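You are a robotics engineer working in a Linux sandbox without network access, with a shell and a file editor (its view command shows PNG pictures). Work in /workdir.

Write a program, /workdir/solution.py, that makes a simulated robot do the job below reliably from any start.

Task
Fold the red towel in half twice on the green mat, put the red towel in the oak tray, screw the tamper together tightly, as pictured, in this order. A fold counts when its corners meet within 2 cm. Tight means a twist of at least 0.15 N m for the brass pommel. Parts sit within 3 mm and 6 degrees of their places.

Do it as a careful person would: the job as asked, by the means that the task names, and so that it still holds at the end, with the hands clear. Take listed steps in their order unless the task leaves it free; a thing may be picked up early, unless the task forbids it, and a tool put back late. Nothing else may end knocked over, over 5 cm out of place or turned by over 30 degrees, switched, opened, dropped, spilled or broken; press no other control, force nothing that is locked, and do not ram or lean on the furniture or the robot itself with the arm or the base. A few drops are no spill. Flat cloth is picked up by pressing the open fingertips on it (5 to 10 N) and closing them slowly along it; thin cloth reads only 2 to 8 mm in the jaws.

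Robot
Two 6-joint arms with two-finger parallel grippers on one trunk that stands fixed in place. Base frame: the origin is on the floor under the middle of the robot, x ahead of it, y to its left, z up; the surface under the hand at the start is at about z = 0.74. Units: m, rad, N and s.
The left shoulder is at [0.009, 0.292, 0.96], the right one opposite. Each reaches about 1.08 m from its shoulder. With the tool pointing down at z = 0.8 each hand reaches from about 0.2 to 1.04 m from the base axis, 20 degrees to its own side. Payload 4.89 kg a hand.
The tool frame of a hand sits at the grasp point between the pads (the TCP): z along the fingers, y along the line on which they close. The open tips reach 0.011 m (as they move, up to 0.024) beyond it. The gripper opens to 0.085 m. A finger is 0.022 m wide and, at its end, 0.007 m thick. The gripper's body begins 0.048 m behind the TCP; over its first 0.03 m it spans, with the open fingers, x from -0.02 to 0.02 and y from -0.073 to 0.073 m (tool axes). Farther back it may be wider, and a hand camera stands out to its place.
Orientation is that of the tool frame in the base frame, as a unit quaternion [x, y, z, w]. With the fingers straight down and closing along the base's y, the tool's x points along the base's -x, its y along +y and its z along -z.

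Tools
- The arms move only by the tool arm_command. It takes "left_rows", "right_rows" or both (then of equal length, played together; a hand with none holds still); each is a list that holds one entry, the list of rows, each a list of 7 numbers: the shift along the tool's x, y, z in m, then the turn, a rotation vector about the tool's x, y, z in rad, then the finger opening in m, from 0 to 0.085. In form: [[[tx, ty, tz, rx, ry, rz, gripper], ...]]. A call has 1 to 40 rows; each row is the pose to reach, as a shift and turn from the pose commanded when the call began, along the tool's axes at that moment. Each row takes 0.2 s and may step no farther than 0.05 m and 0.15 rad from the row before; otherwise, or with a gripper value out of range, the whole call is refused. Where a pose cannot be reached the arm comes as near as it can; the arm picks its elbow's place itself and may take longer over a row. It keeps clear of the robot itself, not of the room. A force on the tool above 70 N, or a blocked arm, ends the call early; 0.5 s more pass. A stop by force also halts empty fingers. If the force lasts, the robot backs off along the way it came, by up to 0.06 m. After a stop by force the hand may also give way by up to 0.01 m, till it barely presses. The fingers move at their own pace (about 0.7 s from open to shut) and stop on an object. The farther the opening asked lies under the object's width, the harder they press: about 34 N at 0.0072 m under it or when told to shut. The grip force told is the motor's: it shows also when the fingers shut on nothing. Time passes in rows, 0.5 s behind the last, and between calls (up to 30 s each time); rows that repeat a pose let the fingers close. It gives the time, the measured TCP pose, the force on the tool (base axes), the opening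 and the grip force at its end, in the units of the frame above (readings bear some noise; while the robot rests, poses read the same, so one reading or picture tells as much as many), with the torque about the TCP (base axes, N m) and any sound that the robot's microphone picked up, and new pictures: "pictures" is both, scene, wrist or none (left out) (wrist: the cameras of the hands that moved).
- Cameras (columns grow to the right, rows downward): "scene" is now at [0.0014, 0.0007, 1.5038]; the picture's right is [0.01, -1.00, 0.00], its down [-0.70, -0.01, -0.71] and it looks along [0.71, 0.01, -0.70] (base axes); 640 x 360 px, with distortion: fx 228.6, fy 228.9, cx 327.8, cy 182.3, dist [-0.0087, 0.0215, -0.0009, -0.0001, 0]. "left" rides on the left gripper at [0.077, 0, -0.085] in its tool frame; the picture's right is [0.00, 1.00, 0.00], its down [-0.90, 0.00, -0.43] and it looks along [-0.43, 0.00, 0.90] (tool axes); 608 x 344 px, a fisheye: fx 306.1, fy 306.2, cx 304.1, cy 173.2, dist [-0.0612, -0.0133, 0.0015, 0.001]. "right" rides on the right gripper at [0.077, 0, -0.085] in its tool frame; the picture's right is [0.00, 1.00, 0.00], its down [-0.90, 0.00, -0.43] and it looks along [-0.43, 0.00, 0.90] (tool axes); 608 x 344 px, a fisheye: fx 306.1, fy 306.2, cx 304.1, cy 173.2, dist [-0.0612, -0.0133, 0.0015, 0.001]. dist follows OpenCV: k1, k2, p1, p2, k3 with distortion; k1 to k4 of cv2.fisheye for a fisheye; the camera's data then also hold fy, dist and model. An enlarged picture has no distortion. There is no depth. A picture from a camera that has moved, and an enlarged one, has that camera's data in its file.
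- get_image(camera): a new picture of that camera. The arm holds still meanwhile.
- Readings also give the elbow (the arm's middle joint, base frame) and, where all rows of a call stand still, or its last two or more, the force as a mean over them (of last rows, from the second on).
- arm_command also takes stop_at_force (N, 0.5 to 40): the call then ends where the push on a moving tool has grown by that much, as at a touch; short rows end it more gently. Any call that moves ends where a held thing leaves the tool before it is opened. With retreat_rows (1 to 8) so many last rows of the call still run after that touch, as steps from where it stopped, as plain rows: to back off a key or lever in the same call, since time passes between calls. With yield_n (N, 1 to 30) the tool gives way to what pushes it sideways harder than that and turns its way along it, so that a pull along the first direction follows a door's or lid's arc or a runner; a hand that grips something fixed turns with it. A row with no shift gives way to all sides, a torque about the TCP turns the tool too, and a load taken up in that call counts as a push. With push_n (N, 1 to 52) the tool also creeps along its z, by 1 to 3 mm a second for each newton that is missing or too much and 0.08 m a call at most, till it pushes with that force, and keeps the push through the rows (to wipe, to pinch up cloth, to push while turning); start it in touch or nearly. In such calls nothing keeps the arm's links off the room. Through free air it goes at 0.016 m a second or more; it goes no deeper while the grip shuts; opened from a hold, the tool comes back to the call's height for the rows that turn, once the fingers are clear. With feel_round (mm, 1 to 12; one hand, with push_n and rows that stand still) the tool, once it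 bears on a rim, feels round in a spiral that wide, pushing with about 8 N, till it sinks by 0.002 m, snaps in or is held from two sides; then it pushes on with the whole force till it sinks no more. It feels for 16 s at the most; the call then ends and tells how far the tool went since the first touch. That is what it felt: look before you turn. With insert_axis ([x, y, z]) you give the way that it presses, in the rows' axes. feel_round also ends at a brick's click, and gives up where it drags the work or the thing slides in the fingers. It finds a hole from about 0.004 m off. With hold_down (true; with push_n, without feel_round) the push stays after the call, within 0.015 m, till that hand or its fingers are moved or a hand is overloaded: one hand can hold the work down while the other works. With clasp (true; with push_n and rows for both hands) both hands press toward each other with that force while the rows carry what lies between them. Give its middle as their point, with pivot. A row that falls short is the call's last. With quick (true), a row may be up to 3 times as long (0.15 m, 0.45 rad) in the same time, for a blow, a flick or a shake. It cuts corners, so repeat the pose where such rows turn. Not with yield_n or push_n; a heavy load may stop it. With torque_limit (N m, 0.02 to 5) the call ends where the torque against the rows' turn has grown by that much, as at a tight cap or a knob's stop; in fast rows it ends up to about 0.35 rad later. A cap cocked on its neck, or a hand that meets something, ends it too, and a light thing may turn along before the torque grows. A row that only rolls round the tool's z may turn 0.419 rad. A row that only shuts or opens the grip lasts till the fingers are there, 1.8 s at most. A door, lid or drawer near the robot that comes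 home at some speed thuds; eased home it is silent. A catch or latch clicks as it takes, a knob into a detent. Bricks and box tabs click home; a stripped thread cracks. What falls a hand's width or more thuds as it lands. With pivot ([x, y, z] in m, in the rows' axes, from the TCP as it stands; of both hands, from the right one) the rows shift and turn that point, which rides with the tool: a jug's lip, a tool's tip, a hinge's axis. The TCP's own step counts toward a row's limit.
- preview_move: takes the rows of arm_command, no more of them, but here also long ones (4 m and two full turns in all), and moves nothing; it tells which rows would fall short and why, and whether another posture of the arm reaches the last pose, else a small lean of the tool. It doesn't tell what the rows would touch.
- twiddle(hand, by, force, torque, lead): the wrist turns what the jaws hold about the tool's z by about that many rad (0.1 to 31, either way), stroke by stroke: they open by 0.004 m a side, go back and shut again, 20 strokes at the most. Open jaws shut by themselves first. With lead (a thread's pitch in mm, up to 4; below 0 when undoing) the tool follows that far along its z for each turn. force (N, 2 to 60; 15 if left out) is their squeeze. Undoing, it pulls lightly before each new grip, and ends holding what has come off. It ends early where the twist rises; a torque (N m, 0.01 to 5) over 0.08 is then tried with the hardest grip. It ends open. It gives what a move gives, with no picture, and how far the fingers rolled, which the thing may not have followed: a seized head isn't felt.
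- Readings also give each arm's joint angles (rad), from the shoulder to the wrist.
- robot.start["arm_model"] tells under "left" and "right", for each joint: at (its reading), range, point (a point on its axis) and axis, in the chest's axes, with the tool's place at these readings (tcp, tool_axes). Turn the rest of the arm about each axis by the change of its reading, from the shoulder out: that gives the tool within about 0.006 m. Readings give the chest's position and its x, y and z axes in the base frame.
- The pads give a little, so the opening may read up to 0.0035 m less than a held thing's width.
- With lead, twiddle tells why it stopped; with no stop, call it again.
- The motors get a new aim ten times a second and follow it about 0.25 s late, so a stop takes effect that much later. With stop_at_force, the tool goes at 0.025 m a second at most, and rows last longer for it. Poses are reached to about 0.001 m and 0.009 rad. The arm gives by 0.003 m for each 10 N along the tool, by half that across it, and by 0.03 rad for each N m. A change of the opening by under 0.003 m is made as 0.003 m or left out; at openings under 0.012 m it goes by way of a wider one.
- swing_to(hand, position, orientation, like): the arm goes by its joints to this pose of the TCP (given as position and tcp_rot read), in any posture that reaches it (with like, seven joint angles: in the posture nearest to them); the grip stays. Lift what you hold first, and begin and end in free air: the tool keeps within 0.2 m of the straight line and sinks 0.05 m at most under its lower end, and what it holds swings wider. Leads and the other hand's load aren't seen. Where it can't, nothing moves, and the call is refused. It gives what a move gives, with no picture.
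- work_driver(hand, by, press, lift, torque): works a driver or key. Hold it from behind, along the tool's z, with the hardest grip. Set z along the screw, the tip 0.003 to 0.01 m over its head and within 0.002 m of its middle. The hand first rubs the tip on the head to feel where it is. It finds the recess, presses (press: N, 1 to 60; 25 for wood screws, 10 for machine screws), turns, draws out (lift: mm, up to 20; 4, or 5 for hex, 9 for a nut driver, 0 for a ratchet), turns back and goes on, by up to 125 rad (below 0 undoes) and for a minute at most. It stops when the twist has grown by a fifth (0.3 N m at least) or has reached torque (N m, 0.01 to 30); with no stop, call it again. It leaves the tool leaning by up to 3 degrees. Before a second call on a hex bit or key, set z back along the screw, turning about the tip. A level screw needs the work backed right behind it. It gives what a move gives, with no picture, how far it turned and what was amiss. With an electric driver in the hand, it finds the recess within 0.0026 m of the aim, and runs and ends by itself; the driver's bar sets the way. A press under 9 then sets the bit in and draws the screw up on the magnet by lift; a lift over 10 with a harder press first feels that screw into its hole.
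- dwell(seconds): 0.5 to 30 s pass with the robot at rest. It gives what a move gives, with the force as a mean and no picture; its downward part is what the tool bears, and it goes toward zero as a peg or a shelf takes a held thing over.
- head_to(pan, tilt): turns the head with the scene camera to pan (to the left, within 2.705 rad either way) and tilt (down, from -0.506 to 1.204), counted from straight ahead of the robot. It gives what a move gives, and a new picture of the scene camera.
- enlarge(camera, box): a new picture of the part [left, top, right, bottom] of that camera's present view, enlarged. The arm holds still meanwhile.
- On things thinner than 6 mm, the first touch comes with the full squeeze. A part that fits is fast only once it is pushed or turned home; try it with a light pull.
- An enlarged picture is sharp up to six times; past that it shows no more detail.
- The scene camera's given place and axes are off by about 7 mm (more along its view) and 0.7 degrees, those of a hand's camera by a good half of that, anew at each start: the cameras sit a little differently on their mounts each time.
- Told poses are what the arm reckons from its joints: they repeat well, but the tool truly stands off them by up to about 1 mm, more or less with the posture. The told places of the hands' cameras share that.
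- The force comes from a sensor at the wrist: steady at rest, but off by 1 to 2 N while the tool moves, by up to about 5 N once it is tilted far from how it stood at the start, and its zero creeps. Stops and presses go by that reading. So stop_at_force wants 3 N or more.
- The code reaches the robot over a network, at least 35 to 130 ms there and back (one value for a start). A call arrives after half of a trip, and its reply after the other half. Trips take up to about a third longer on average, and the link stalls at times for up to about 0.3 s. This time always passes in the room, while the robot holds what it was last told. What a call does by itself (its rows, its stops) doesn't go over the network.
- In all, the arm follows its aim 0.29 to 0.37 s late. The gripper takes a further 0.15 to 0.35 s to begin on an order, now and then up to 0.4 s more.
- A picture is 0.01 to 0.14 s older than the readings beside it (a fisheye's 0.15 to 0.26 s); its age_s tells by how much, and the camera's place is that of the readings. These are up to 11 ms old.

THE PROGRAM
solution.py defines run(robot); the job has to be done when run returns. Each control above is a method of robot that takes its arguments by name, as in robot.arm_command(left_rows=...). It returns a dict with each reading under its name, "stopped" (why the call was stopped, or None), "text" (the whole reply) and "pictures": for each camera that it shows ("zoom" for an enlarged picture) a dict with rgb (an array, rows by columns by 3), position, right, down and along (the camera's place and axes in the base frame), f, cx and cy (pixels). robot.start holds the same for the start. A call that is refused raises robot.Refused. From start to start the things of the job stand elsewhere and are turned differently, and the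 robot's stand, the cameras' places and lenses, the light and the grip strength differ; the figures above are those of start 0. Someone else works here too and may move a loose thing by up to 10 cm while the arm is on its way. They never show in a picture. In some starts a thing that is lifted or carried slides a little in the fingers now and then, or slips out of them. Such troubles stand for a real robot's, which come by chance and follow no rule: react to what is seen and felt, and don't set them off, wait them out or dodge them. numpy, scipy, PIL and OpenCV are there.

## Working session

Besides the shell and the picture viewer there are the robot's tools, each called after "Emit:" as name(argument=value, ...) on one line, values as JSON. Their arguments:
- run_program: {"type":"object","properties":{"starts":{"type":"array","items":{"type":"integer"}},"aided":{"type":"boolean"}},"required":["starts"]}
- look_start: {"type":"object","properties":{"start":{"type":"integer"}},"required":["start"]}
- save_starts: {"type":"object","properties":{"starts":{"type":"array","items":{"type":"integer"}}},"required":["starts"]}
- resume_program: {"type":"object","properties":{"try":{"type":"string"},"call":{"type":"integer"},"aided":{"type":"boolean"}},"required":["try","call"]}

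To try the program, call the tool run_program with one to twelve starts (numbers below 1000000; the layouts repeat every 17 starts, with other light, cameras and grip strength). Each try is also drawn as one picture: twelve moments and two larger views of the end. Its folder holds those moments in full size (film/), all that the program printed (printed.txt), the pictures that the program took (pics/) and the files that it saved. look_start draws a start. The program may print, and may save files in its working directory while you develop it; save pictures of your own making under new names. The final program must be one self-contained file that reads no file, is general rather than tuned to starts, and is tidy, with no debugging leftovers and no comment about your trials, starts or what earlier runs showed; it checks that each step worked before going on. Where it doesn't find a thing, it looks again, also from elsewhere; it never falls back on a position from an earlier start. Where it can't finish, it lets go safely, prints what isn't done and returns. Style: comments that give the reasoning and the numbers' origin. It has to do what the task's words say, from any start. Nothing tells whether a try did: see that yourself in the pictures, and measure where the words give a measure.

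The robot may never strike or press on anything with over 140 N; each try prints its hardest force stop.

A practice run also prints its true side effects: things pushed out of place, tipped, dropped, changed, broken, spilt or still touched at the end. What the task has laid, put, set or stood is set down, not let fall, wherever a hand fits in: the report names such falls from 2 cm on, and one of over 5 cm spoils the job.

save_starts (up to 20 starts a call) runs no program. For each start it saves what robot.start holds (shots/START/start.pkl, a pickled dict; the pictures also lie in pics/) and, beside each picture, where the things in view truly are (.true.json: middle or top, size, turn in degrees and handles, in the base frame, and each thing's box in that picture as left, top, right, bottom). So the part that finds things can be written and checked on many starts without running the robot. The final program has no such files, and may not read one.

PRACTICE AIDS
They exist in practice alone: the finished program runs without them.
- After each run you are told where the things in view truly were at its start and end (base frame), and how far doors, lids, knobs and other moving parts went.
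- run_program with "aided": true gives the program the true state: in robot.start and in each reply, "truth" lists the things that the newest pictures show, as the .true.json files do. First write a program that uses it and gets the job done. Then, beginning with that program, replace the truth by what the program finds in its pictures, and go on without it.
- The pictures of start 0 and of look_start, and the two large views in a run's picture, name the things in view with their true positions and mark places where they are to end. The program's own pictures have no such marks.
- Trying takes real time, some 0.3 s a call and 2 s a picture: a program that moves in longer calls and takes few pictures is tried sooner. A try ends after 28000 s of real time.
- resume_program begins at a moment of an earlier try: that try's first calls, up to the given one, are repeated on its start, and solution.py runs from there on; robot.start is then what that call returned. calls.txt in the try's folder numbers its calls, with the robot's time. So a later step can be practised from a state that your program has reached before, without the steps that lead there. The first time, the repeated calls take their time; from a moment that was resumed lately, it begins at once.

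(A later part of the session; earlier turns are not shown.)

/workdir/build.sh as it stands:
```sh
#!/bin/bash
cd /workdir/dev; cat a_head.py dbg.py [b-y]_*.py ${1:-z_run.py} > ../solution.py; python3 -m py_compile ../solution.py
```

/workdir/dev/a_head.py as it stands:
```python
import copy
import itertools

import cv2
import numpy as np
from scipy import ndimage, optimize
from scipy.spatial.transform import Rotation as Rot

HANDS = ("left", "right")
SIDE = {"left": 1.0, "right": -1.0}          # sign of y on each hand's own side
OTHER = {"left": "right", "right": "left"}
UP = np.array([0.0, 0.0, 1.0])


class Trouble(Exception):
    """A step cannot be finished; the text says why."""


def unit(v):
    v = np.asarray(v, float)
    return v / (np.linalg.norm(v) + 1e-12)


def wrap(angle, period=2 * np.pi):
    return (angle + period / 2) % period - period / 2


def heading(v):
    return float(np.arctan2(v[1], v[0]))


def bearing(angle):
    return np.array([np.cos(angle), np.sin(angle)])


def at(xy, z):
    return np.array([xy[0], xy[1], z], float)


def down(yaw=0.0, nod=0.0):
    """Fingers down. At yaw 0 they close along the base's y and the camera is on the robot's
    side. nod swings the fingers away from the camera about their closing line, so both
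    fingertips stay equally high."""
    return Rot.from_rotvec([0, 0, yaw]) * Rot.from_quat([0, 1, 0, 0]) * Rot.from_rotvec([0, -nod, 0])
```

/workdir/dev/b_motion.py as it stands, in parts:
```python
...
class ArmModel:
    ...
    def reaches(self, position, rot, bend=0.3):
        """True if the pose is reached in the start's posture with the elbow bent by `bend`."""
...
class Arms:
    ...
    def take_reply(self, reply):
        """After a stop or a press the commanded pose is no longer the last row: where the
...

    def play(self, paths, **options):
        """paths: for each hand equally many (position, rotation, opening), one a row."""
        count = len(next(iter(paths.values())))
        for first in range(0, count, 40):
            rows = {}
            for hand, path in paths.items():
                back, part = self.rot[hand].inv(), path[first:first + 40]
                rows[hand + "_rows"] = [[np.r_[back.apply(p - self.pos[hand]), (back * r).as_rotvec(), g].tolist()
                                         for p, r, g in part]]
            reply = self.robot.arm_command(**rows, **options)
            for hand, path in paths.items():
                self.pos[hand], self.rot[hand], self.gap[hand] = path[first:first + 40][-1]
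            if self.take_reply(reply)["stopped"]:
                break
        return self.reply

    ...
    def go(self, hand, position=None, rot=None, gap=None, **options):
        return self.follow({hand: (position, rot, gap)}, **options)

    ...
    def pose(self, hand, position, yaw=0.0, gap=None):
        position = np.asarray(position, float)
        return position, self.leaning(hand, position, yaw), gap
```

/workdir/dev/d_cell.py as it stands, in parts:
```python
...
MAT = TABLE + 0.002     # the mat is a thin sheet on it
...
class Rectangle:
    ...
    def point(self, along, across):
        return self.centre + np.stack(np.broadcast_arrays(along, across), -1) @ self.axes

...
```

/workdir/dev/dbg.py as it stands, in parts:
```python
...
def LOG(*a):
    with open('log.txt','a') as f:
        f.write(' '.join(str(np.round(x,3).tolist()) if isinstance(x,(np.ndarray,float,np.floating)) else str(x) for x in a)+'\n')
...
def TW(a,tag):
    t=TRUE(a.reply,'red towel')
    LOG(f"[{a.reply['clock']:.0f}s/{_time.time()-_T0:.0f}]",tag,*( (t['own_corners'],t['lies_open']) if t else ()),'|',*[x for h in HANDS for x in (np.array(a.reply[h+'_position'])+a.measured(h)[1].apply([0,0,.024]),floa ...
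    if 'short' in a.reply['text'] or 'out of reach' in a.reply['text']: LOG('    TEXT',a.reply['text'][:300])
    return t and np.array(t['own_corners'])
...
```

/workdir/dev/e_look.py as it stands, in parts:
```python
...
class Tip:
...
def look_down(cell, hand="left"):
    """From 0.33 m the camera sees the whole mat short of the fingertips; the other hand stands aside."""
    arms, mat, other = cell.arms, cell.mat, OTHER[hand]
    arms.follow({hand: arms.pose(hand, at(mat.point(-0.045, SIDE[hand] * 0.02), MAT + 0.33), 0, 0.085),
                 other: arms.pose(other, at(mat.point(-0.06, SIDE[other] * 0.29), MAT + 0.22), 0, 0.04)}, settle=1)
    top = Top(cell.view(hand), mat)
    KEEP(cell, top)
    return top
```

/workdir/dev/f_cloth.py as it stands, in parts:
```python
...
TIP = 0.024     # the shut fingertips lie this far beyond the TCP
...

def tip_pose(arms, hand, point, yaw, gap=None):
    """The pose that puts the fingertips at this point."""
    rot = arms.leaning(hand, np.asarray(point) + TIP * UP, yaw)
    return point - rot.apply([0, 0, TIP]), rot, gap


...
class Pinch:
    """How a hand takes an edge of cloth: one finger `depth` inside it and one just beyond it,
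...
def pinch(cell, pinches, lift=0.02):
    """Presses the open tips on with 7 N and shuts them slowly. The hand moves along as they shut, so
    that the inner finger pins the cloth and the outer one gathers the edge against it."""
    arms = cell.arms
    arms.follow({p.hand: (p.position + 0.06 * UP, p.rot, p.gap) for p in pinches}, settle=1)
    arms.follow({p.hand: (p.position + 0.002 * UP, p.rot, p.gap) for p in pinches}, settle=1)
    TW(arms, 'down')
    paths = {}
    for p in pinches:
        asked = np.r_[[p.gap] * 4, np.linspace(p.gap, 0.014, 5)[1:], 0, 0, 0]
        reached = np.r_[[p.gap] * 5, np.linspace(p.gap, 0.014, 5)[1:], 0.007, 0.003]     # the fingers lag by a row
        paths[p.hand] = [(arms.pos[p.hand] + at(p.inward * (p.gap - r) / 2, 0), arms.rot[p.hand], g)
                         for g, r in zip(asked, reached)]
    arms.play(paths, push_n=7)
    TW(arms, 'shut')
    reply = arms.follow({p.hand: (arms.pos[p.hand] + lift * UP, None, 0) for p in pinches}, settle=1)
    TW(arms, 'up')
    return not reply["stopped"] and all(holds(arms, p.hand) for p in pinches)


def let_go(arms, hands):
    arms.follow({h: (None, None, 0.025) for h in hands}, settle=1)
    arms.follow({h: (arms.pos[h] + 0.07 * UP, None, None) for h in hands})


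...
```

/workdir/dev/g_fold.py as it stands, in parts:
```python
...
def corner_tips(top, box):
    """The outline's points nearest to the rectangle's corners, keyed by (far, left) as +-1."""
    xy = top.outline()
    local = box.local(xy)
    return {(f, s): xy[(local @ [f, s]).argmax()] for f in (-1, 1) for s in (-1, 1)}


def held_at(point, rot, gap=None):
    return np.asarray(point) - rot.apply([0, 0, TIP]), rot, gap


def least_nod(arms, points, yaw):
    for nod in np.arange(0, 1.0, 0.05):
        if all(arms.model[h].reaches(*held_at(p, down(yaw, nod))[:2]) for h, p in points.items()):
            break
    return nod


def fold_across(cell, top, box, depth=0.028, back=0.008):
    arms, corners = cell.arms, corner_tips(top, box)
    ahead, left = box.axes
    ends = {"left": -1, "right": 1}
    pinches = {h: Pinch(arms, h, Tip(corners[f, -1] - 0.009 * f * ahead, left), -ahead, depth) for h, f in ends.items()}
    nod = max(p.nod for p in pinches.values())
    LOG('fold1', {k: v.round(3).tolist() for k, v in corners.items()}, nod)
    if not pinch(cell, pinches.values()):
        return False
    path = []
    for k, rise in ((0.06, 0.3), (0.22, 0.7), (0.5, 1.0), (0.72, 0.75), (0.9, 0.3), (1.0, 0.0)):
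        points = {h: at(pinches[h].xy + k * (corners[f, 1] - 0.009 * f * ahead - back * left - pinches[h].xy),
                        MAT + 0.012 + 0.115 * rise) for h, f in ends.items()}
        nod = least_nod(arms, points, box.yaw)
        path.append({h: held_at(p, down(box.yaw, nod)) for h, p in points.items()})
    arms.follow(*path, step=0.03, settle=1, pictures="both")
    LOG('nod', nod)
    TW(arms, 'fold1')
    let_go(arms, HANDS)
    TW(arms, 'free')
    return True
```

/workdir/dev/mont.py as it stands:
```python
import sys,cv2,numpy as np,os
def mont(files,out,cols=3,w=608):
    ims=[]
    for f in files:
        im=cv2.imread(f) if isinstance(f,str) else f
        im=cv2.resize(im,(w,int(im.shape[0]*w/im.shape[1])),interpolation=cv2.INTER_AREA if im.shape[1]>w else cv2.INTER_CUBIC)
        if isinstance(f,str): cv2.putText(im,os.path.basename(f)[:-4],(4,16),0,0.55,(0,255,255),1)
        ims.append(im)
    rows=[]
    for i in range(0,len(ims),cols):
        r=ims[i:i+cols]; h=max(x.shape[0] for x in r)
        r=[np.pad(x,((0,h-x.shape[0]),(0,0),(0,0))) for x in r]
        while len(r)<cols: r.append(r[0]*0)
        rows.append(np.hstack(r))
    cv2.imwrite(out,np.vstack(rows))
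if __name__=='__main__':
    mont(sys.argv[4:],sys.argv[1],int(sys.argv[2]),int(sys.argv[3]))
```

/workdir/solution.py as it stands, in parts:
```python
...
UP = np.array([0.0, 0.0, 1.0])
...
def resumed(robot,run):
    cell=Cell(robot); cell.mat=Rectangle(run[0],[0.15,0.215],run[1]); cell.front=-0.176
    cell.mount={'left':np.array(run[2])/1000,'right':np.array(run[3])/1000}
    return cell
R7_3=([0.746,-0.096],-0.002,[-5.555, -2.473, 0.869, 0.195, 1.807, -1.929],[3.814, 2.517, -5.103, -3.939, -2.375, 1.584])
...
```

Emit:
resume_program(try="runs/007_start3", call=28, aided=true)

```text
start 3: the program ran to its end; ended at 78 s after 10 calls; force stops 0; side effects: none; picture: runs/015_start3/film.png
truly, at the start (base frame, m): red towel middle [0.783, -0.088, 0.763], its own corners [[0.728, -0.098, 0.743], [0.813, -0.185, 0.749], [0.817, -0.104, 0.795], [0.804, 0.027, 0.743]], 25% lying open; green mat top [0.745, -0.095, 0.742], turned -90.0 degrees; towel tray top [0.723, 0.239, 0.746], turned -91.0 degrees; tamping disc middle [1.057, -0.33, 0.777], turned -48.0 degrees; blue levelling collar middle [0.655, -0.357, 0.745], turned 100.0 degrees; walnut tamper grip middle [0.827, -0.474, 0.758], turned -178.0 degrees; brass pommel middle [0.758, -0.362, 0.749], turned -57.0 degrees; new seal middle [0.675, -0.503, 0.745], turned -90.0 degrees; brass crown disc middle [0.655, -0.581, 0.745], turned -90.0 degrees; knurled nut middle [0.655, -0.653, 0.748], turned -90.0 degrees; cracked seal middle [0.76, -0.503, 0.745], turned -90.0 degrees; oak tray middle [0.723, 0.239, 0.754], turned -91.0 degrees; yellow tray middle [0.72, -0.76, 0.751], turned -90.0 degrees
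truly, at the end (base frame, m): red towel middle [0.746, -0.09, 0.743], its own corners [[0.857, 0.084, 0.757], [0.862, -0.245, 0.754], [0.636, -0.275, 0.743], [0.617, 0.081, 0.743]], 97% lying open; green mat top [0.745, -0.095, 0.742], turned -90.0 degrees; towel tray top [0.723, 0.239, 0.746], turned -91.0 degrees; tamping disc middle [1.057, -0.33, 0.777], turned -48.0 degrees; blue levelling collar middle [0.655, -0.357, 0.745], turned 100.0 degrees; walnut tamper grip middle [0.827, -0.474, 0.758], turned -178.0 degrees; brass pommel middle [0.758, -0.362, 0.749], turned -57.0 degrees; new seal middle [0.675, -0.503, 0.745], turned -90.0 degrees; cracked seal middle [0.76, -0.503, 0.745], turned -90.0 degrees; brass crown disc middle [0.655, -0.581, 0.745], turned -90.0 degrees; knurled nut middle [0.655, -0.653, 0.748], turned -90.0 degrees; leaflet middle [1.039, -0.028, 0.873], turned -91.0 degrees; yellow tray middle [0.72, -0.76, 0.751], turned -90.0 degrees; leaflet middle [1.009, -0.67, 0.873], turned -90.0 degrees
```

```bash
cd /workdir/runs/015_start3; cut -c1-420 log.txt; cat printed.txt; ls . film; tail -12 calls.txt
```

```text
[68s/252] look [[0.857, 0.084, 0.757], [0.862, -0.245, 0.754], [0.636, -0.275, 0.743], [0.617, 0.081, 0.743]] 0.97 | [0.701, -0.075, 1.048] 84.8 [0.685, -0.386, 0.938] 39.6  
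fold1 {(-1, -1): [0.638, -0.275], (-1, 1): [0.619, 0.08], (1, -1): [0.868, -0.261], (1, 1): [0.865, 0.089]} 0.0
[71s/256] down [[0.857, 0.084, 0.757], [0.862, -0.245, 0.754], [0.636, -0.275, 0.743], [0.617, 0.081, 0.743]] 0.97 | [0.662, -0.21, 0.852] 36.0 [0.811, -0.289, 0.816] 35.5  SHORT
    TEXT clock: 70.7
left_position: [0.6617, -0.2097, 0.8757]
left_tcp_rot: [-0.016, 1.0, 0.004, -0.002]
left_wrist_force: [0.1, 0.1, 0.4]
left_torque: [-0.02, 0.0, 0.01]
left_width: 0.036
left_grip_force: 0.0
left_joint angles: [0.654, 1.072, 0.0, 0.613, 1.677, 1.574, 0.686]
left_elbow: [0.352, 0.1871, 1.16
[74s/261] shut [[0.857, 0.084, 0.757], [0.862, -0.245, 0.754], [0.636, -0.275, 0.743], [0.617, 0.081, 0.743]] 0.97 | [0.661, -0.192, 0.819] 0.0 [0.81, -0.272, 0.781] 0.0  
[75s/263] up [[0.857, 0.084, 0.757], [0.862, -0.245, 0.754], [0.636, -0.275, 0.743], [0.617, 0.081, 0.743]] 0.97 | [0.661, -0.192, 0.84] 0.0 [0.81, -0.273, 0.801] 0.0  
[77s/267] look [[0.857, 0.084, 0.757], [0.862, -0.245, 0.754], [0.636, -0.275, 0.743], [0.617, 0.081, 0.743]] 0.97 | [0.701, -0.075, 1.048] 85.2 [0.685, -0.387, 0.937] 39.9  
.:
calls.txt
d001_top.jpg
d002_top.jpg
d003_z.jpg
film
film.png
k001.png
k001.txt
k002.png
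k002.txt
log.txt
pics
printed.txt
solution.py

film:
00_0s.png
01_5s.png
02_12s.png
03_26s.png
04_34s.png
05_40s.png
06_45s.png
07_51s.png
08_61s.png
09_74s.png
10_78s.png
11_78s.png
27 63.5 s arm_command
28 66.6 s arm_command
29 67.7 s arm_command
30 67.8 s get_image
31 69.6 s arm_command
32 70.7 s arm_command
33 74.0 s arm_command
34 75.2 s arm_command
35 77.3 s arm_command
36 77.4 s get_image
37 77.5 s get_image
38 77.6 s enlarge
```

View /workdir/runs/015_start3/film.png

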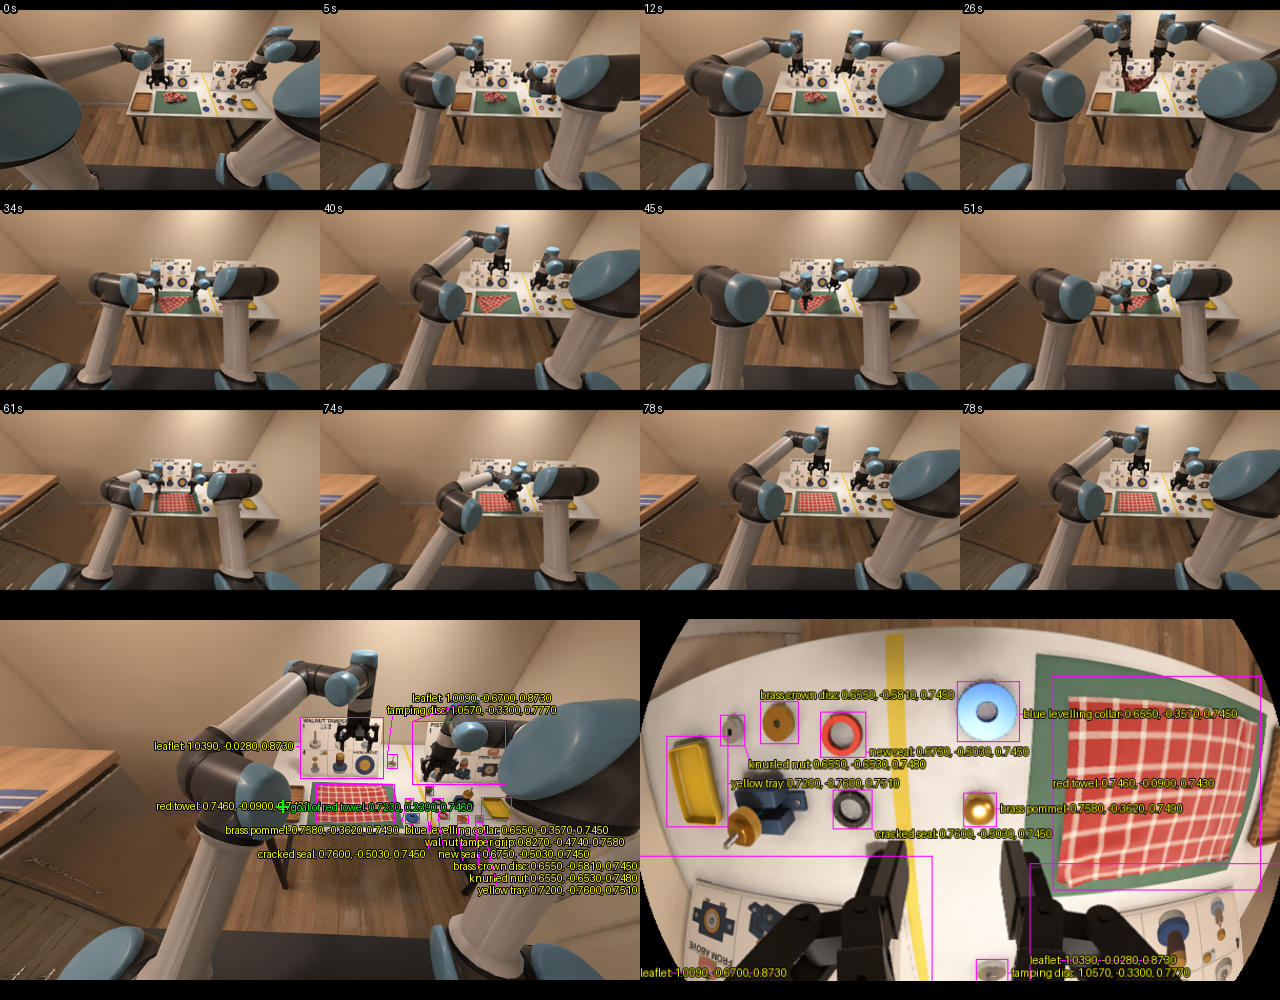

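```bash
cd /workdir/dev; cat > exp5.txt <<'E'

def preview(arms,poses):
    rows={h+'_rows':[[np.r_[arms.rot[h].inv().apply(p-arms.pos[h]),(arms.rot[h].inv()*r).as_rotvec(),0.04].tolist()]] for h,(p,r,g) in poses.items()}
    try:
        return arms.robot.preview_move(**rows)
    except Exception as e: return {'text':'EXC '+str(e)}
def run(robot):
    cell=resumed(robot,R7_3); arms=cell.arms
    first=True
    for near in HANDS:
        far=OTHER[near]
        for y in (-0.27,-0.18,-0.09,0.0,0.09,0.18):
            out=[]
            for nn,nf,ls in ((0,0,0),(0.3,0.3,0),(0.5,0.5,0),(0,0,0.3),(0.3,0.3,0.3),(0,0,0.5)):
                R=lambda h,n: Rot.from_rotvec([-SIDE[h]*ls,0,0])*down(0,n)
                poses={near:held_at([0.63,y,MAT+0.01],R(near,nn)),far:held_at([0.86,y,MAT+0.01],R(far,nf))}
                r=preview(arms,poses)
                if first: LOG(r); first=False
                LOG(near,'near',y,nn,nf,ls,[arms.model[h].reaches(*poses[h][:2]) for h in HANDS],r['text'][:330].replace('\n',' | '))
E
cat x_common.txt exp5.txt > zz.txt; cd ..; ./build.sh zz.txt
```

```text
(no output)
```

Emit:
resume_program(try="runs/007_start3", call=28)

```text
start 3: the program ran to its end; ended at 71 s after 72 calls; force stops 0; side effects: none; picture: runs/016_start3/film.png
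truly, at the start (base frame, m): red towel middle [0.783, -0.088, 0.763], its own corners [[0.728, -0.098, 0.743], [0.813, -0.185, 0.749], [0.817, -0.104, 0.795], [0.804, 0.027, 0.743]], 25% lying open; green mat top [0.745, -0.095, 0.742], turned -90.0 degrees; towel tray top [0.723, 0.239, 0.746], turned -91.0 degrees; tamping disc middle [1.057, -0.33, 0.777], turned -48.0 degrees; blue levelling collar middle [0.655, -0.357, 0.745], turned 100.0 degrees; walnut tamper grip middle [0.827, -0.474, 0.758], turned -178.0 degrees; brass pommel middle [0.758, -0.362, 0.749], turned -57.0 degrees; new seal middle [0.675, -0.503, 0.745], turned -90.0 degrees; brass crown disc middle [0.655, -0.581, 0.745], turned -90.0 degrees; knurled nut middle [0.655, -0.653, 0.748], turned -90.0 degrees; cracked seal middle [0.76, -0.503, 0.745], turned -90.0 degrees; oak tray middle [0.723, 0.239, 0.754], turned -91.0 degrees; yellow tray middle [0.72, -0.76, 0.751], turned -90.0 degrees
truly, at the end (base frame, m): red towel middle [0.746, -0.09, 0.743], its own corners [[0.857, 0.084, 0.757], [0.862, -0.245, 0.754], [0.636, -0.275, 0.743], [0.617, 0.081, 0.743]], 97% lying open; green mat top [0.745, -0.095, 0.742], turned -90.0 degrees; towel tray top [0.723, 0.239, 0.746], turned -91.0 degrees; tamping disc middle [1.057, -0.33, 0.777], turned -48.0 degrees; blue levelling collar middle [0.655, -0.357, 0.745], turned 100.0 degrees; walnut tamper grip middle [0.827, -0.474, 0.758], turned -178.0 degrees; brass pommel middle [0.758, -0.362, 0.749], turned -57.0 degrees; new seal middle [0.675, -0.503, 0.745], turned -90.0 degrees; cracked seal middle [0.76, -0.503, 0.745], turned -90.0 degrees; brass crown disc middle [0.655, -0.581, 0.745], turned -90.0 degrees; knurled nut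 middle [0.655, -0.653, 0.748], turned -90.0 degrees; leaflet middle [1.039, -0.028, 0.873], turned -91.0 degrees; yellow tray middle [0.72, -0.76, 0.751], turned -90.0 degrees; leaflet middle [1.009, -0.67, 0.873], turned -90.0 degrees
```

```bash
cd /workdir/runs/016_start3; head -1 log.txt | cut -c1-900; tail -n +2 log.txt | cut -c1-230 | awk 'NR%6==1 || NR%6==3 || NR%6==0'
```

```text
{'stopped': None, 'text': 'every row is in reach', 'every row is in reach': '', 'pictures': {}}
left near -0.27 0 0 0 [np.True_, np.True_] every row is in reach
left near -0.27 0.5 0.5 0 [np.True_, np.True_] left hand would fall short: row 1 (row 1: the arm would meet the other arm; short by 0.083 m and 0.122 rad; another posture of the arm reaches the last pose) | right hand would fall s
left near -0.27 0 0 0.5 [np.True_, np.True_] every row is in reach
left near -0.18 0 0 0 [np.True_, np.True_] every row is in reach
left near -0.18 0.5 0.5 0 [np.True_, np.True_] right hand would fall short: row 1 (row 1: the arm would meet the other arm; short by 0.064 m and 0.105 rad; another posture of the arm reaches the last pose)
left near -0.18 0 0 0.5 [np.True_, np.True_] every row is in reach
left near -0.09 0 0 0 [np.True_, np.True_] every row is in reach
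left near -0.09 0.5 0.5 0 [np.True_, np.True_] right hand would fall short: row 1 (row 1: the arm would meet the other arm; short by 0.027 m and 0.035 rad; another posture of the arm reaches the last pose)
left near -0.09 0 0 0.5 [np.True_, np.True_] every row is in reach
left near 0.0 0 0 0 [np.True_, np.True_] every row is in reach
left near 0.0 0.5 0.5 0 [np.True_, np.True_] every row is in reach
left near 0.0 0 0 0.5 [np.True_, np.True_] every row is in reach
left near 0.09 0 0 0 [np.True_, False] right hand would fall short: row 1 (row 1: joint 3 at its end (1 is at the shoulder); short by 0.034 m and 0.0 rad; no clear posture reaches the last pose from here; it does with the tool tur
left near 0.09 0.5 0.5 0 [np.True_, np.True_] every row is in reach
left near 0.09 0 0 0.5 [np.True_, np.True_] every row is in reach
left near 0.18 0 0 0 [np.True_, False] right hand would fall short: row 1 (row 1: joint 3 at its end (1 is at the shoulder); short by 0.104 m and 0.0 rad; no clear posture reaches the last pose from here)
left near 0.18 0.5 0.5 0 [np.True_, np.True_] every row is in reach
left near 0.18 0 0 0.5 [np.True_, False] right hand would fall short: row 1 (row 1: joint 3 at its end (1 is at the shoulder); short by 0.008 m and 0.0 rad; no clear posture reaches the last pose from here; it does with the tool t
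right near -0.27 0 0 0 [False, np.True_] left hand would fall short: row 1 (row 1: joint 3 at its end (1 is at the shoulder); short by 0.269 m and 0.0 rad; no clear posture reaches the last pose from here)
right near -0.27 0.5 0.5 0 [False, np.True_] left hand would fall short: row 1 (row 1: joint 3 at its end (1 is at the shoulder); short by 0.104 m and 0.122 rad; no clear posture reaches the last pose from here)
right near -0.27 0 0 0.5 [False, np.True_] left hand would fall short: row 1 (row 1: joint 3 at its end (1 is at the shoulder); short by 0.139 m and 0.175 rad; no clear posture reaches the last pose from here)
right near -0.18 0 0 0 [False, np.True_] left hand would fall short: row 1 (row 1: joint 3 at its end (1 is at the shoulder); short by 0.187 m and 0.0 rad; no clear posture reaches the last pose from here)
right near -0.18 0.5 0.5 0 [np.True_, np.True_] every row is in reach
right near -0.18 0 0 0.5 [False, np.True_] left hand would fall short: row 1 (row 1: joint 3 at its end (1 is at the shoulder); short by 0.006 m and 0.0 rad; no clear posture reaches the last pose from here; it does with the tool 
right near -0.09 0 0 0 [False, np.True_] left hand would fall short: row 1 (row 1: joint 3 at its end (1 is at the shoulder); short by 0.064 m and 0.0 rad; no clear posture reaches the last pose from here; it does with the tool tu
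right near -0.09 0.5 0.5 0 [np.True_, np.True_] every row is in reach
right near -0.09 0 0 0.5 [np.True_, np.True_] every row is in reach
right near 0.0 0 0 0 [np.True_, np.True_] every row is in reach
right near 0.0 0.5 0.5 0 [np.True_, np.True_] left hand would fall short: row 1 (row 1: the arm would meet the other arm; short by 0.004 m and 0.0 rad; another posture of the arm reaches the last pose)
right near 0.0 0 0 0.5 [np.True_, np.True_] every row is in reach
right near 0.09 0 0 0 [np.True_, np.True_] every row is in reach
right near 0.09 0.5 0.5 0 [np.True_, np.True_] left hand would fall short: row 1 (row 1: the arm would meet the other arm; short by 0.014 m and 0.017 rad; another posture of the arm reaches the last pose) | right hand would fall s
right near 0.09 0 0 0.5 [np.True_, np.True_] every row is in reach
right near 0.18 0 0 0 [np.True_, np.True_] every row is in reach
right near 0.18 0.5 0.5 0 [np.True_, np.True_] left hand would fall short: row 1 (row 1: the arm would meet the other arm; short by 0.012 m and 0.017 rad; another posture of the arm reaches the last pose) | right hand would fall s
right near 0.18 0 0 0.5 [np.True_, np.True_] every row is in reach
```

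```bash
cd /workdir/dev; python3 - <<'E'
s=open('b_motion.py').read()
a=s.index('    def play('); b=s.index('    def go(')
new='''    def rows(self, paths):
        return {h + "_rows": [[np.r_[self.rot[h].inv().apply(p - self.pos[h]), (self.rot[h].inv() * r).as_rotvec(), g].tolist()
                               for p, r, g in path]] for h, path in paths.items()}

    def play(self, paths, **options):
        """paths: for each hand equally many (position, rotation, opening), one a row."""
        for first in range(0, len(next(iter(paths.values()))), 40):
            part = {h: path[first:first + 40] for h, path in paths.items()}
            reply = self.robot.arm_command(**self.rows(part), **options)
            for hand, path in part.items():
                self.pos[hand], self.rot[hand], self.gap[hand] = path[-1]
            if self.take_reply(reply)["stopped"]:
                break
        return self.reply

    def paths(self, waypoints, step=0.045):
        """Straight lines through waypoints, each {hand: (position, rotation, opening)}; None
        keeps a value. The hands arrive together. Rows may step 0.05 m and 0.15 rad at most."""
        hands = {h for w in waypoints for h in w}
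        now = {h: (self.pos[h], self.rot[h], self.gap[h]) for h in hands}
        paths = {h: [] for h in hands}
        for waypoint in waypoints:
            goal = {h: tuple(old if new is None else new for new, old in
                             zip(waypoint.get(h, (None,) * 3), now[h])) for h in hands}
            shift = {h: np.asarray(goal[h][0], float) - now[h][0] for h in hands}
            turn = {h: (now[h][1].inv() * goal[h][1]).as_rotvec() for h in hands}
            count = max(1, *(int(np.ceil(max(np.linalg.norm(shift[h]) / step, np.linalg.norm(turn[h]) / 0.145)))
                             for h in hands))
            for h in hands:
                paths[h] += [(now[h][0] + shift[h] * k, now[h][1] * Rot.from_rotvec(turn[h] * k), goal[h][2])
                             for k in np.arange(1, count + 1) / count]
                now[h] = paths[h][-1]
        return paths

    def follow(self, *waypoints, step=0.045, settle=0, **options):
        return self.play({h: p + p[-1:] * settle for h, p in self.paths(waypoints, step).items()}, **options)

    def free(self, *waypoints):
        """Asks the robot whether it can go this way without meeting itself or falling short."""
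        paths = {h: p[::-1][::1 + len(p) // 41][::-1] for h, p in self.paths(waypoints).items()}
        text = self.robot.preview_move(**self.rows(paths))["text"]
        if "fall short" in text: LOG('   preview:', text[:150])
        return "fall short" not in text

    def arrive(self, goal, **options):
        """Takes the hands to their poses together, or one after the other if they would meet."""
        singly = [{h: pose} for h, pose in goal.items()]
        for way in ([goal], singly, singly[::-1]):
            if self.free(*way):
                return self.follow(*way, **options)
        return None

'''
open('b_motion.py','w').write(s[:a]+new+s[b:])
s=open('f_cloth.py').read()
s=s.replace('''    arms.follow({p.hand: (p.position + 0.06 * UP, p.rot, p.gap) for p in pinches}, settle=1)
''','''    if not arms.arrive({p.hand: (p.position + 0.06 * UP, p.rot, p.gap) for p in pinches}, settle=1):
        return False
''')
open('f_cloth.py','w').write(s)
s=open('g_fold.py').read()
a=s.index('def least_nod'); b=s.index('def fold_across')
s=s[:a]+s[b:]
s=s.replace('''        nod = least_nod(arms, points, box.yaw)
        path.append({h: held_at(p, down(box.yaw, nod)) for h, p in points.items()})
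''','''        path.append({h: tip_pose(arms, h, p, box.yaw) for h, p in points.items()})
    LOG('free', arms.free(*path))
''').replace("    LOG('nod', nod)\n","")
open('g_fold.py','w').write(s)
E
sed -i "s/LOG('    TEXT',a.reply\['text'\]\[:300\])/LOG('    TEXT',[l[:200] for l in a.reply['text'].split('\\\\n') if 'short' in l or 'reach' in l])/" dbg.py
cat x_common.txt exp4.txt > zz.txt; cd ..; ./build.sh zz.txt; grep -n TEXT solution.py
```

```text
63:    if 'short' in a.reply['text'] or 'out of reach' in a.reply['text']: LOG('    TEXT',[l[:200] for l in a.reply['text'].split('\n') if 'short' in l or 'reach' in l])
```

Emit:
resume_program(try="runs/007_start3", call=28, aided=true)

```text
start 3: the program ran to its end; ended at 79 s after 13 calls; force stops 0; side effects: none; picture: runs/017_start3/film.png
truly, at the start (base frame, m): red towel middle [0.783, -0.088, 0.763], its own corners [[0.728, -0.098, 0.743], [0.813, -0.185, 0.749], [0.817, -0.104, 0.795], [0.804, 0.027, 0.743]], 25% lying open; green mat top [0.745, -0.095, 0.742], turned -90.0 degrees; towel tray top [0.723, 0.239, 0.746], turned -91.0 degrees; tamping disc middle [1.057, -0.33, 0.777], turned -48.0 degrees; blue levelling collar middle [0.655, -0.357, 0.745], turned 100.0 degrees; walnut tamper grip middle [0.827, -0.474, 0.758], turned -178.0 degrees; brass pommel middle [0.758, -0.362, 0.749], turned -57.0 degrees; new seal middle [0.675, -0.503, 0.745], turned -90.0 degrees; brass crown disc middle [0.655, -0.581, 0.745], turned -90.0 degrees; knurled nut middle [0.655, -0.653, 0.748], turned -90.0 degrees; cracked seal middle [0.76, -0.503, 0.745], turned -90.0 degrees; oak tray middle [0.723, 0.239, 0.754], turned -91.0 degrees; yellow tray middle [0.72, -0.76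, 0.751], turned -90.0 degrees
truly, at the end (base frame, m): red towel middle [0.746, -0.091, 0.743], its own corners [[0.857, 0.085, 0.756], [0.871, -0.253, 0.756], [0.636, -0.272, 0.743], [0.616, 0.079, 0.743]], 98% lying open; green mat top [0.745, -0.095, 0.742], turned -90.0 degrees; tamping disc middle [1.057, -0.33, 0.777], turned -48.0 degrees; blue levelling collar middle [0.655, -0.357, 0.745], turned 100.0 degrees; walnut tamper grip middle [0.827, -0.474, 0.758], turned -178.0 degrees; brass pommel middle [0.758, -0.362, 0.749], turned -57.0 degrees; new seal middle [0.675, -0.503, 0.745], turned -90.0 degrees; cracked seal middle [0.76, -0.503, 0.745], turned -90.0 degrees; leaflet middle [1.039, -0.028, 0.873], turned -91.0 degrees; brass crown disc middle [0.655, -0.581, 0.745], turned -90.0 degrees
```

```bash
cd /workdir/runs/017_start3; cut -c1-320 log.txt; ls pics
```

```text
[68s/5] look [[0.857, 0.084, 0.757], [0.862, -0.245, 0.754], [0.636, -0.275, 0.743], [0.617, 0.081, 0.743]] 0.97 | [0.702, -0.075, 1.048] 84.8 [0.685, -0.386, 0.938] 39.9  
fold1 {(-1, -1): [0.638, -0.276], (-1, 1): [0.619, 0.08], (1, -1): [0.869, -0.259], (1, 1): [0.865, 0.089]} 0.0
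   preview: left hand would fall short: row 6, 7 (row 6: the arm would meet the other arm; short by 0.011 m and 0.0 rad; another posture of the arm reaches the la
   preview: right hand would fall short: row 11, 12, 13, 14 (row 11: the arm would meet the other arm; short by 0.03 m and 0.0 rad; another posture of the arm rea
[73s/12] down [[0.857, 0.084, 0.757], [0.863, -0.243, 0.754], [0.636, -0.275, 0.743], [0.617, 0.081, 0.743]] 0.97 | [0.647, -0.265, 0.745] 36.0 [0.859, -0.251, 0.743] 36.0  
[76s/21] shut [[0.857, 0.085, 0.756], [0.873, -0.235, 0.755], [0.636, -0.267, 0.743], [0.616, 0.079, 0.743]] 0.95 | [0.645, -0.251, 0.743] 0.0 [0.859, -0.237, 0.744] 1.5  
[77s/24] up [[0.857, 0.085, 0.756], [0.872, -0.233, 0.771], [0.636, -0.272, 0.743], [0.616, 0.079, 0.743]] 0.95 | [0.646, -0.249, 0.76] 0.0 [0.859, -0.234, 0.76] 1.5 STOP 
[79s/29] look [[0.857, 0.085, 0.756], [0.871, -0.253, 0.756], [0.636, -0.272, 0.743], [0.616, 0.079, 0.743]] 0.98 | [0.65, -0.237, 0.78] 85.2 [0.848, -0.243, 0.771] 39.6  SHORT
    TEXT ['left hand out of reach, approached as far as the arm can: row 1 (row 1: the arm would meet the other arm; short by 0.019 m and 0.0 rad)', 'right hand out of reach, approached as far as the arm can: row 1 (row 1: the arm would meet the other arm; short by 0.018 m and 0.0 rad)']
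041_left.json
041_left.png
052_left.json
052_left.png
053_scene.json
053_scene.png
054_zoom.json
054_zoom.png
```

```bash
cd /workdir/dev; python3 - <<'E'
s=open('g_fold.py').read()
a=s.index('def fold_across')
s=s[:a]+'''def fold_across(cell, top, box, depth=0.032, back=0.012):
    arms, corners = cell.arms, corner_tips(top, box)
    ends = {"left": -1, "right": 1}
    inward = {key: -unit(np.array(key) @ box.axes) for key in corners}
    pinches = {h: Pinch(arms, h, Tip(corners[f, -1], inward[f, -1]), -box.axes[0], depth) for h, f in ends.items()}
    LOG('fold1', {k: v.round(3).tolist() for k, v in corners.items()}, [(p.yaw, p.nod) for p in pinches.values()])
    if not pinch(cell, pinches.values()):
        return False
    path = []
    for k, rise in ((0.06, 0.3), (0.22, 0.7), (0.5, 1.0), (0.72, 0.75), (0.9, 0.3), (1.0, 0.0)):
        path.append({h: tip_pose(arms, h, at((1 - k) * pinches[h].xy + k * (corners[f, 1] + back * inward[f, 1]), MAT + 0.01 + 0.115 * rise),
                                 pinches[h].yaw - k * f * np.pi / 2) for h, f in ends.items()})
    LOG('free', arms.free(*path))
    arms.follow(*path, step=0.03, settle=1, pictures="both")
    TW(arms, 'fold1')
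    let_go(arms, HANDS)
    TW(arms, 'free')
    return True
'''
open('g_fold.py','w').write(s)
s=open('e_look.py').read()
s=s.replace("arms.follow({hand: arms.pose(hand, at(mat.point(-0.045","arms.arrive({hand: arms.pose(hand, at(mat.point(-0.045")
open('e_look.py','w').write(s)
E
cat x_common.txt exp4.txt > zz.txt; cd ..; ./build.sh zz.txt
```

```text
(no output)
```

Emit:
resume_program(try="runs/007_start3", call=28, aided=true)

```text
start 3: the program ran to its end; ended at 82 s after 20 calls; force stops 0; side effects: none; picture: runs/018_start3/film.png
truly, at the start (base frame, m): red towel middle [0.783, -0.088, 0.763], its own corners [[0.728, -0.098, 0.743], [0.813, -0.185, 0.749], [0.817, -0.104, 0.795], [0.804, 0.027, 0.743]], 25% lying open; green mat top [0.745, -0.095, 0.742], turned -90.0 degrees; towel tray top [0.723, 0.239, 0.746], turned -91.0 degrees; tamping disc middle [1.057, -0.33, 0.777], turned -48.0 degrees; blue levelling collar middle [0.655, -0.357, 0.745], turned 100.0 degrees; walnut tamper grip middle [0.827, -0.474, 0.758], turned -178.0 degrees; brass pommel middle [0.758, -0.362, 0.749], turned -57.0 degrees; new seal middle [0.675, -0.503, 0.745], turned -90.0 degrees; brass crown disc middle [0.655, -0.581, 0.745], turned -90.0 degrees; knurled nut middle [0.655, -0.653, 0.748], turned -90.0 degrees; cracked seal middle [0.76, -0.503, 0.745], turned -90.0 degrees; oak tray middle [0.723, 0.239, 0.754], turned -91.0 degrees; yellow tray middle [0.72, -0.76, 0.751], turned -90.0 degrees
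truly, at the end (base frame, m): red towel middle [0.745, -0.094, 0.744], its own corners [[0.855, 0.083, 0.756], [0.859, -0.248, 0.754], [0.638, -0.273, 0.75], [0.616, 0.076, 0.743]], 98% lying open; green mat top [0.745, -0.095, 0.742], turned -90.0 degrees; towel tray top [0.723, 0.239, 0.746], turned -91.0 degrees; tamping disc middle [1.057, -0.33, 0.777], turned -48.0 degrees; blue levelling collar middle [0.655, -0.357, 0.745], turned 100.0 degrees; walnut tamper grip middle [0.827, -0.474, 0.758], turned -178.0 degrees; brass pommel middle [0.758, -0.362, 0.749], turned -57.0 degrees; leaflet middle [1.039, -0.028, 0.873], turned -91.0 degrees; new seal middle [0.675, -0.503, 0.745], turned -90.0 degrees; cracked seal middle [0.76, -0.503, 0.745], turned -90.0 degrees; brass crown disc middle [0.655, -0.581, 0.745], turned -90.0 degrees; knurled nut middle [0.655, -0.653, 0.748], turned -90.0 degrees
```

```bash
cd /workdir/runs/018_start3; cut -c1-320 log.txt; ls . pics; tail -18 calls.txt
```

```text
[68s/5] look [[0.857, 0.084, 0.757], [0.862, -0.245, 0.754], [0.636, -0.275, 0.743], [0.617, 0.081, 0.743]] 0.97 | [0.702, -0.075, 1.048] 84.8 [0.685, -0.386, 0.939] 39.9  
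fold1 {(-1, -1): [0.639, -0.276], (-1, 1): [0.619, 0.08], (1, -1): [0.869, -0.259], (1, 1): [0.865, 0.089]} [(np.float64(-0.7383030432235149), np.float64(0.0)), (np.float64(0.8324932835713821), np.float64(0.0))]
   preview: left hand would fall short: row 6, 7 (row 6: the arm would meet the other arm; short by 0.011 m and 0.017 rad; another posture of the arm reaches the 
   preview: right hand would fall short: row 11, 12, 13, 14 (row 11: the arm would meet the other arm; short by 0.03 m and 0.087 rad; another posture of the arm r
[73s/12] down [[0.857, 0.084, 0.757], [0.862, -0.245, 0.754], [0.636, -0.275, 0.743], [0.617, 0.081, 0.743]] 0.97 | [0.647, -0.267, 0.744] 40.5 [0.86, -0.252, 0.744] 39.6  
[76s/25] shut [[0.856, 0.084, 0.756], [0.854, -0.237, 0.744], [0.653, -0.256, 0.743], [0.617, 0.079, 0.743]] 0.97 | [0.656, -0.257, 0.743] 1.5 [0.85, -0.243, 0.744] 2.0  
[78s/30] up [[0.855, 0.083, 0.756], [0.852, -0.237, 0.76], [0.651, -0.257, 0.759], [0.616, 0.077, 0.743]] 0.96 | [0.654, -0.258, 0.76] 1.5 [0.848, -0.243, 0.759] 2.0  
free True
[79s/38] fold1 [[0.855, 0.083, 0.756], [0.852, -0.22, 0.777], [0.651, -0.242, 0.777], [0.616, 0.076, 0.743]] 0.92 | [0.654, -0.243, 0.777] 1.5 [0.847, -0.225, 0.776] 2.0 STOP 
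[82s/43] free [[0.855, 0.083, 0.756], [0.859, -0.248, 0.754], [0.638, -0.273, 0.75], [0.616, 0.076, 0.743]] 0.98 | [0.653, -0.245, 0.848] 24.8 [0.847, -0.226, 0.847] 24.8  
   preview: left hand would fall short: row 1 (row 1: the arm would meet the other arm; short by 0.035 m and 0.087 rad; another posture of the arm reaches the las
   preview: left hand would fall short: row 1, 2, 3, 4, 5, 6, 7, 8 (row 1: the arm would meet the other arm; short by 0.043 m and 0.105 rad; another posture of th
   preview: left hand would fall short: row 7, 8 (row 7: the arm would meet the other arm; short by 0.043 m and 0.105 rad; another posture of the arm reaches the 
[82s/46] look [[0.855, 0.083, 0.756], [0.859, -0.248, 0.754], [0.638, -0.273, 0.75], [0.616, 0.076, 0.743]] 0.98 | [0.653, -0.245, 0.848] 24.8 [0.847, -0.226, 0.847] 24.8  
.:
calls.txt
d001_top.jpg
d002_top.jpg
d003_z.jpg
film
film.png
k001.png
k001.txt
k002.png
k002.txt
log.txt
pics
printed.txt
solution.py

pics:
042_left.json
042_left.png
053_left.json
053_left.png
053_right.json
053_right.png
053_scene.json
053_scene.png
059_left.json
059_left.png
060_scene.json
060_scene.png
061_zoom.json
061_zoom.png
31 67.8 s get_image
32 68.0 s preview_move
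33 68.1 s preview_move
34 68.1 s preview_move
35 71.9 s arm_command
36 73.2 s arm_command
37 76.5 s arm_command
38 77.6 s arm_command
39 77.7 s preview_move
40 78.9 s arm_command
41 80.4 s arm_command
42 81.6 s arm_command
43 81.6 s preview_move
44 81.7 s preview_move
45 81.8 s preview_move
46 81.8 s get_image
47 82.0 s get_image
48 82.0 s enlarge
```

```bash
cd /workdir/dev; python3 - <<'E'
s=open('dbg.py').read()
s=s.replace("'STOP' if a.reply['stopped'] else ''","'STOP '+str(a.reply['stopped'])[:160] if a.reply['stopped'] else ''")
open('dbg.py','w').write(s)
E
cd /workdir; python3 dev/mont.py m.png 2 608 runs/018_start3/pics/053_left.png runs/018_start3/pics/053_right.png runs/018_start3/pics/053_scene.png runs/018_start3/film/11_82s.png; cat runs/018_start3/pics/053_scene.json | head -30
```

```text
{"position": [0.0011, 0.004, 1.5033], "right": [0.0311, -0.9995, 0.0008], "down": [-0.7068, -0.0226, -0.707], "along": [0.7067, 0.0214, -0.7072], "f": 220.6, "cx": 327.8, "cy": 182.3, "fy": 220.9, "dist": [-0.0087, 0.0215, -0.0009, -0.0001, 0], "model": "radial", "age_s": 0.046}
```

View /workdir/m.png

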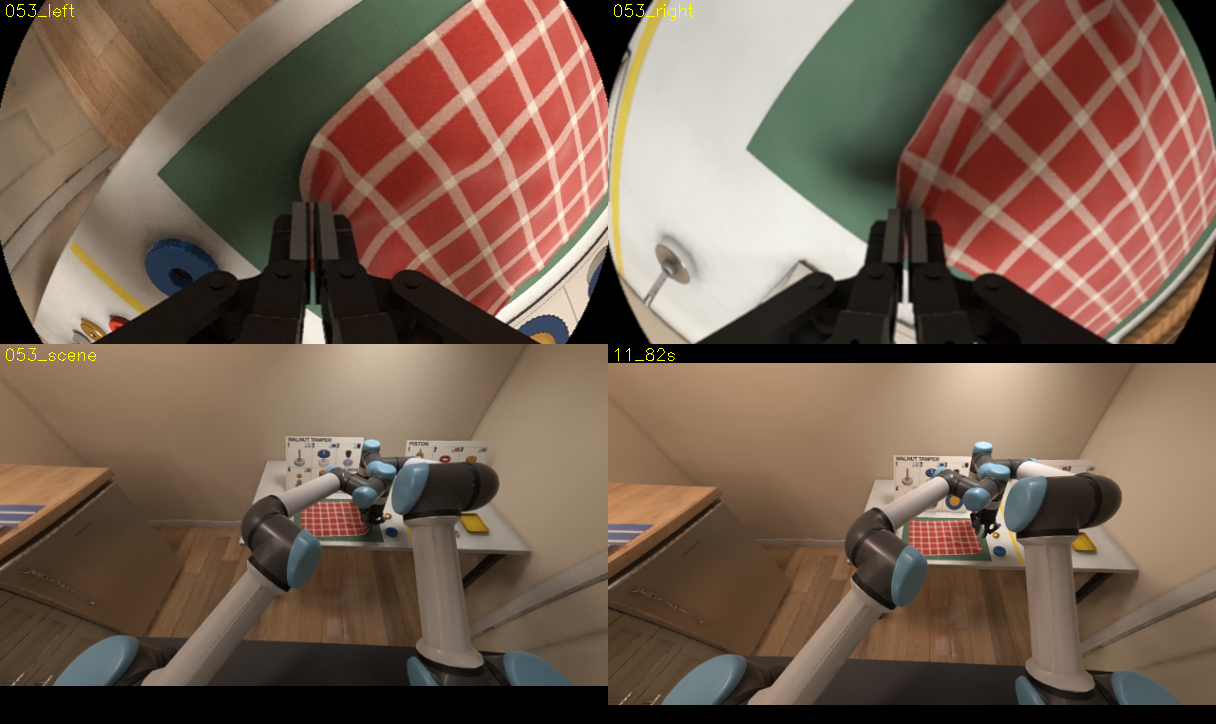

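```bash
cd /workdir/dev; python3 - <<'E'
s=open('f_cloth.py').read()
s=s.replace('''def tip_pose(arms, hand, point, yaw, gap=None):''','''def tip_pose(arms, hand, point, yaw, gap=None, lean=0.0):''').replace("np.asarray(point) + TIP * UP, yaw)","np.asarray(point) + TIP * UP, yaw, lean)")
open('f_cloth.py','w').write(s)
s=open('g_fold.py').read()
s=s.replace("-box.axes[0], depth) for","-box.axes[0], depth, lean[h]) for").replace("pinches[h].yaw - k * f * np.pi / 2)","pinches[h].yaw - k * f * np.pi / 2, lean=lean[h])")
s=s.replace('''    ends = {"left": -1, "right": 1}
''','''    ends, lean = {"left": -1, "right": 1}, {"left": 0.3, "right": 0.0}
''')
open('g_fold.py','w').write(s)
E
cat x_common.txt exp4.txt > zz.txt; cd ..; ./build.sh zz.txt
```

```text
(no output)
```

Emit:
resume_program(try="runs/007_start3", call=28, aided=true)

```text
start 3: the program ran to its end; ended at 79 s after 13 calls; force stops 0; side effects: none; picture: runs/019_start3/film.png
truly, at the start (base frame, m): red towel middle [0.783, -0.088, 0.763], its own corners [[0.728, -0.098, 0.743], [0.813, -0.185, 0.749], [0.817, -0.104, 0.795], [0.804, 0.027, 0.743]], 25% lying open; green mat top [0.745, -0.095, 0.742], turned -90.0 degrees; towel tray top [0.723, 0.239, 0.746], turned -91.0 degrees; tamping disc middle [1.057, -0.33, 0.777], turned -48.0 degrees; blue levelling collar middle [0.655, -0.357, 0.745], turned 100.0 degrees; walnut tamper grip middle [0.827, -0.474, 0.758], turned -178.0 degrees; brass pommel middle [0.758, -0.362, 0.749], turned -57.0 degrees; new seal middle [0.675, -0.503, 0.745], turned -90.0 degrees; brass crown disc middle [0.655, -0.581, 0.745], turned -90.0 degrees; knurled nut middle [0.655, -0.653, 0.748], turned -90.0 degrees; cracked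 seal middle [0.76, -0.503, 0.745], turned -90.0 degrees; oak tray middle [0.723, 0.239, 0.754], turned -91.0 degrees; yellow tray middle [0.72, -0.76, 0.751], turned -90.0 degrees
truly, at the end (base frame, m): red towel middle [0.746, -0.093, 0.743], its own corners [[0.856, 0.083, 0.756], [0.861, -0.245, 0.753], [0.644, -0.269, 0.743], [0.617, 0.077, 0.743]], 97% lying open; green mat top [0.745, -0.095, 0.742], turned -90.0 degrees; towel tray top [0.723, 0.239, 0.746], turned -91.0 degrees; tamping disc middle [1.057, -0.33, 0.777], turned -48.0 degrees; blue levelling collar middle [0.655, -0.357, 0.745], turned 100.0 degrees; walnut tamper grip middle [0.827, -0.474, 0.758], turned -178.0 degrees; brass pommel middle [0.758, -0.362, 0.749], turned -57.0 degrees; new seal middle [0.675, -0.503, 0.745], turned -90.0 degrees; cracked seal middle [0.76, -0.503, 0.745], turned -90.0 degrees; brass crown disc middle [0.655, -0.581, 0.745], turned -90.0 degrees; knurled nut middle [0.655, -0.653, 0.748], turned -90.0 degrees; leaflet middle [1.039, -0.028, 0.873], turned -91.0 degrees; yellow tray middle [0.72, -0.76, 0.751], turned -90.0 degrees; leaflet middle [1.009, -0.67, 0.873], turned -90.0 degrees
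```

```bash
cd /workdir/runs/019_start3; cut -c1-360 log.txt; ls . pics; tail -12 calls.txt
```

```text
[68s/6] look [[0.857, 0.084, 0.757], [0.862, -0.245, 0.754], [0.636, -0.275, 0.743], [0.617, 0.081, 0.743]] 0.97 | [0.702, -0.075, 1.048] 84.8 [0.685, -0.386, 0.939] 39.9  
fold1 {(-1, -1): [0.639, -0.276], (-1, 1): [0.619, 0.08], (1, -1): [0.869, -0.259], (1, 1): [0.865, 0.089]} [(np.float64(-0.7383030432235149), np.float64(0.3)), (np.float64(0.8324932835713821), np.float64(0.0))]
[72s/11] down [[0.857, 0.084, 0.757], [0.861, -0.245, 0.755], [0.636, -0.275, 0.743], [0.617, 0.081, 0.743]] 0.97 | [0.647, -0.267, 0.747] 40.8 [0.86, -0.252, 0.743] 39.6  
[75s/21] shut [[0.856, 0.083, 0.756], [0.853, -0.236, 0.744], [0.656, -0.256, 0.742], [0.617, 0.077, 0.743]] 0.95 | [0.659, -0.257, 0.746] 0.0 [0.849, -0.242, 0.744] 2.0  
[76s/24] up [[0.856, 0.083, 0.756], [0.85, -0.234, 0.76], [0.644, -0.269, 0.743], [0.617, 0.077, 0.743]] 0.96 | [0.661, -0.255, 0.762] 0.0 [0.846, -0.24, 0.759] 2.0 STOP stopped in row 2 (left hand): the held thing left the tool; the commanded pose is now the measured one 
[79s/30] look [[0.856, 0.083, 0.756], [0.861, -0.245, 0.753], [0.644, -0.269, 0.743], [0.617, 0.077, 0.743]] 0.97 | [0.701, -0.078, 1.049] 85.2 [0.685, -0.385, 0.939] 39.9  
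.:
calls.txt
d001_top.jpg
d002_top.jpg
d003_z.jpg
film
film.png
k001.png
k001.txt
k002.png
k002.txt
log.txt
pics
printed.txt
solution.py

pics:
042_left.json
042_left.png
052_left.json
052_left.png
053_scene.json
053_scene.png
054_zoom.json
054_zoom.png
30 67.8 s arm_command
31 67.8 s get_image
32 68.0 s preview_move
33 70.3 s arm_command
34 71.7 s arm_command
35 75.0 s arm_command
36 76.0 s arm_command
37 76.0 s preview_move
38 78.6 s arm_command
39 78.6 s get_image
40 78.8 s get_image
41 78.8 s enlarge
```

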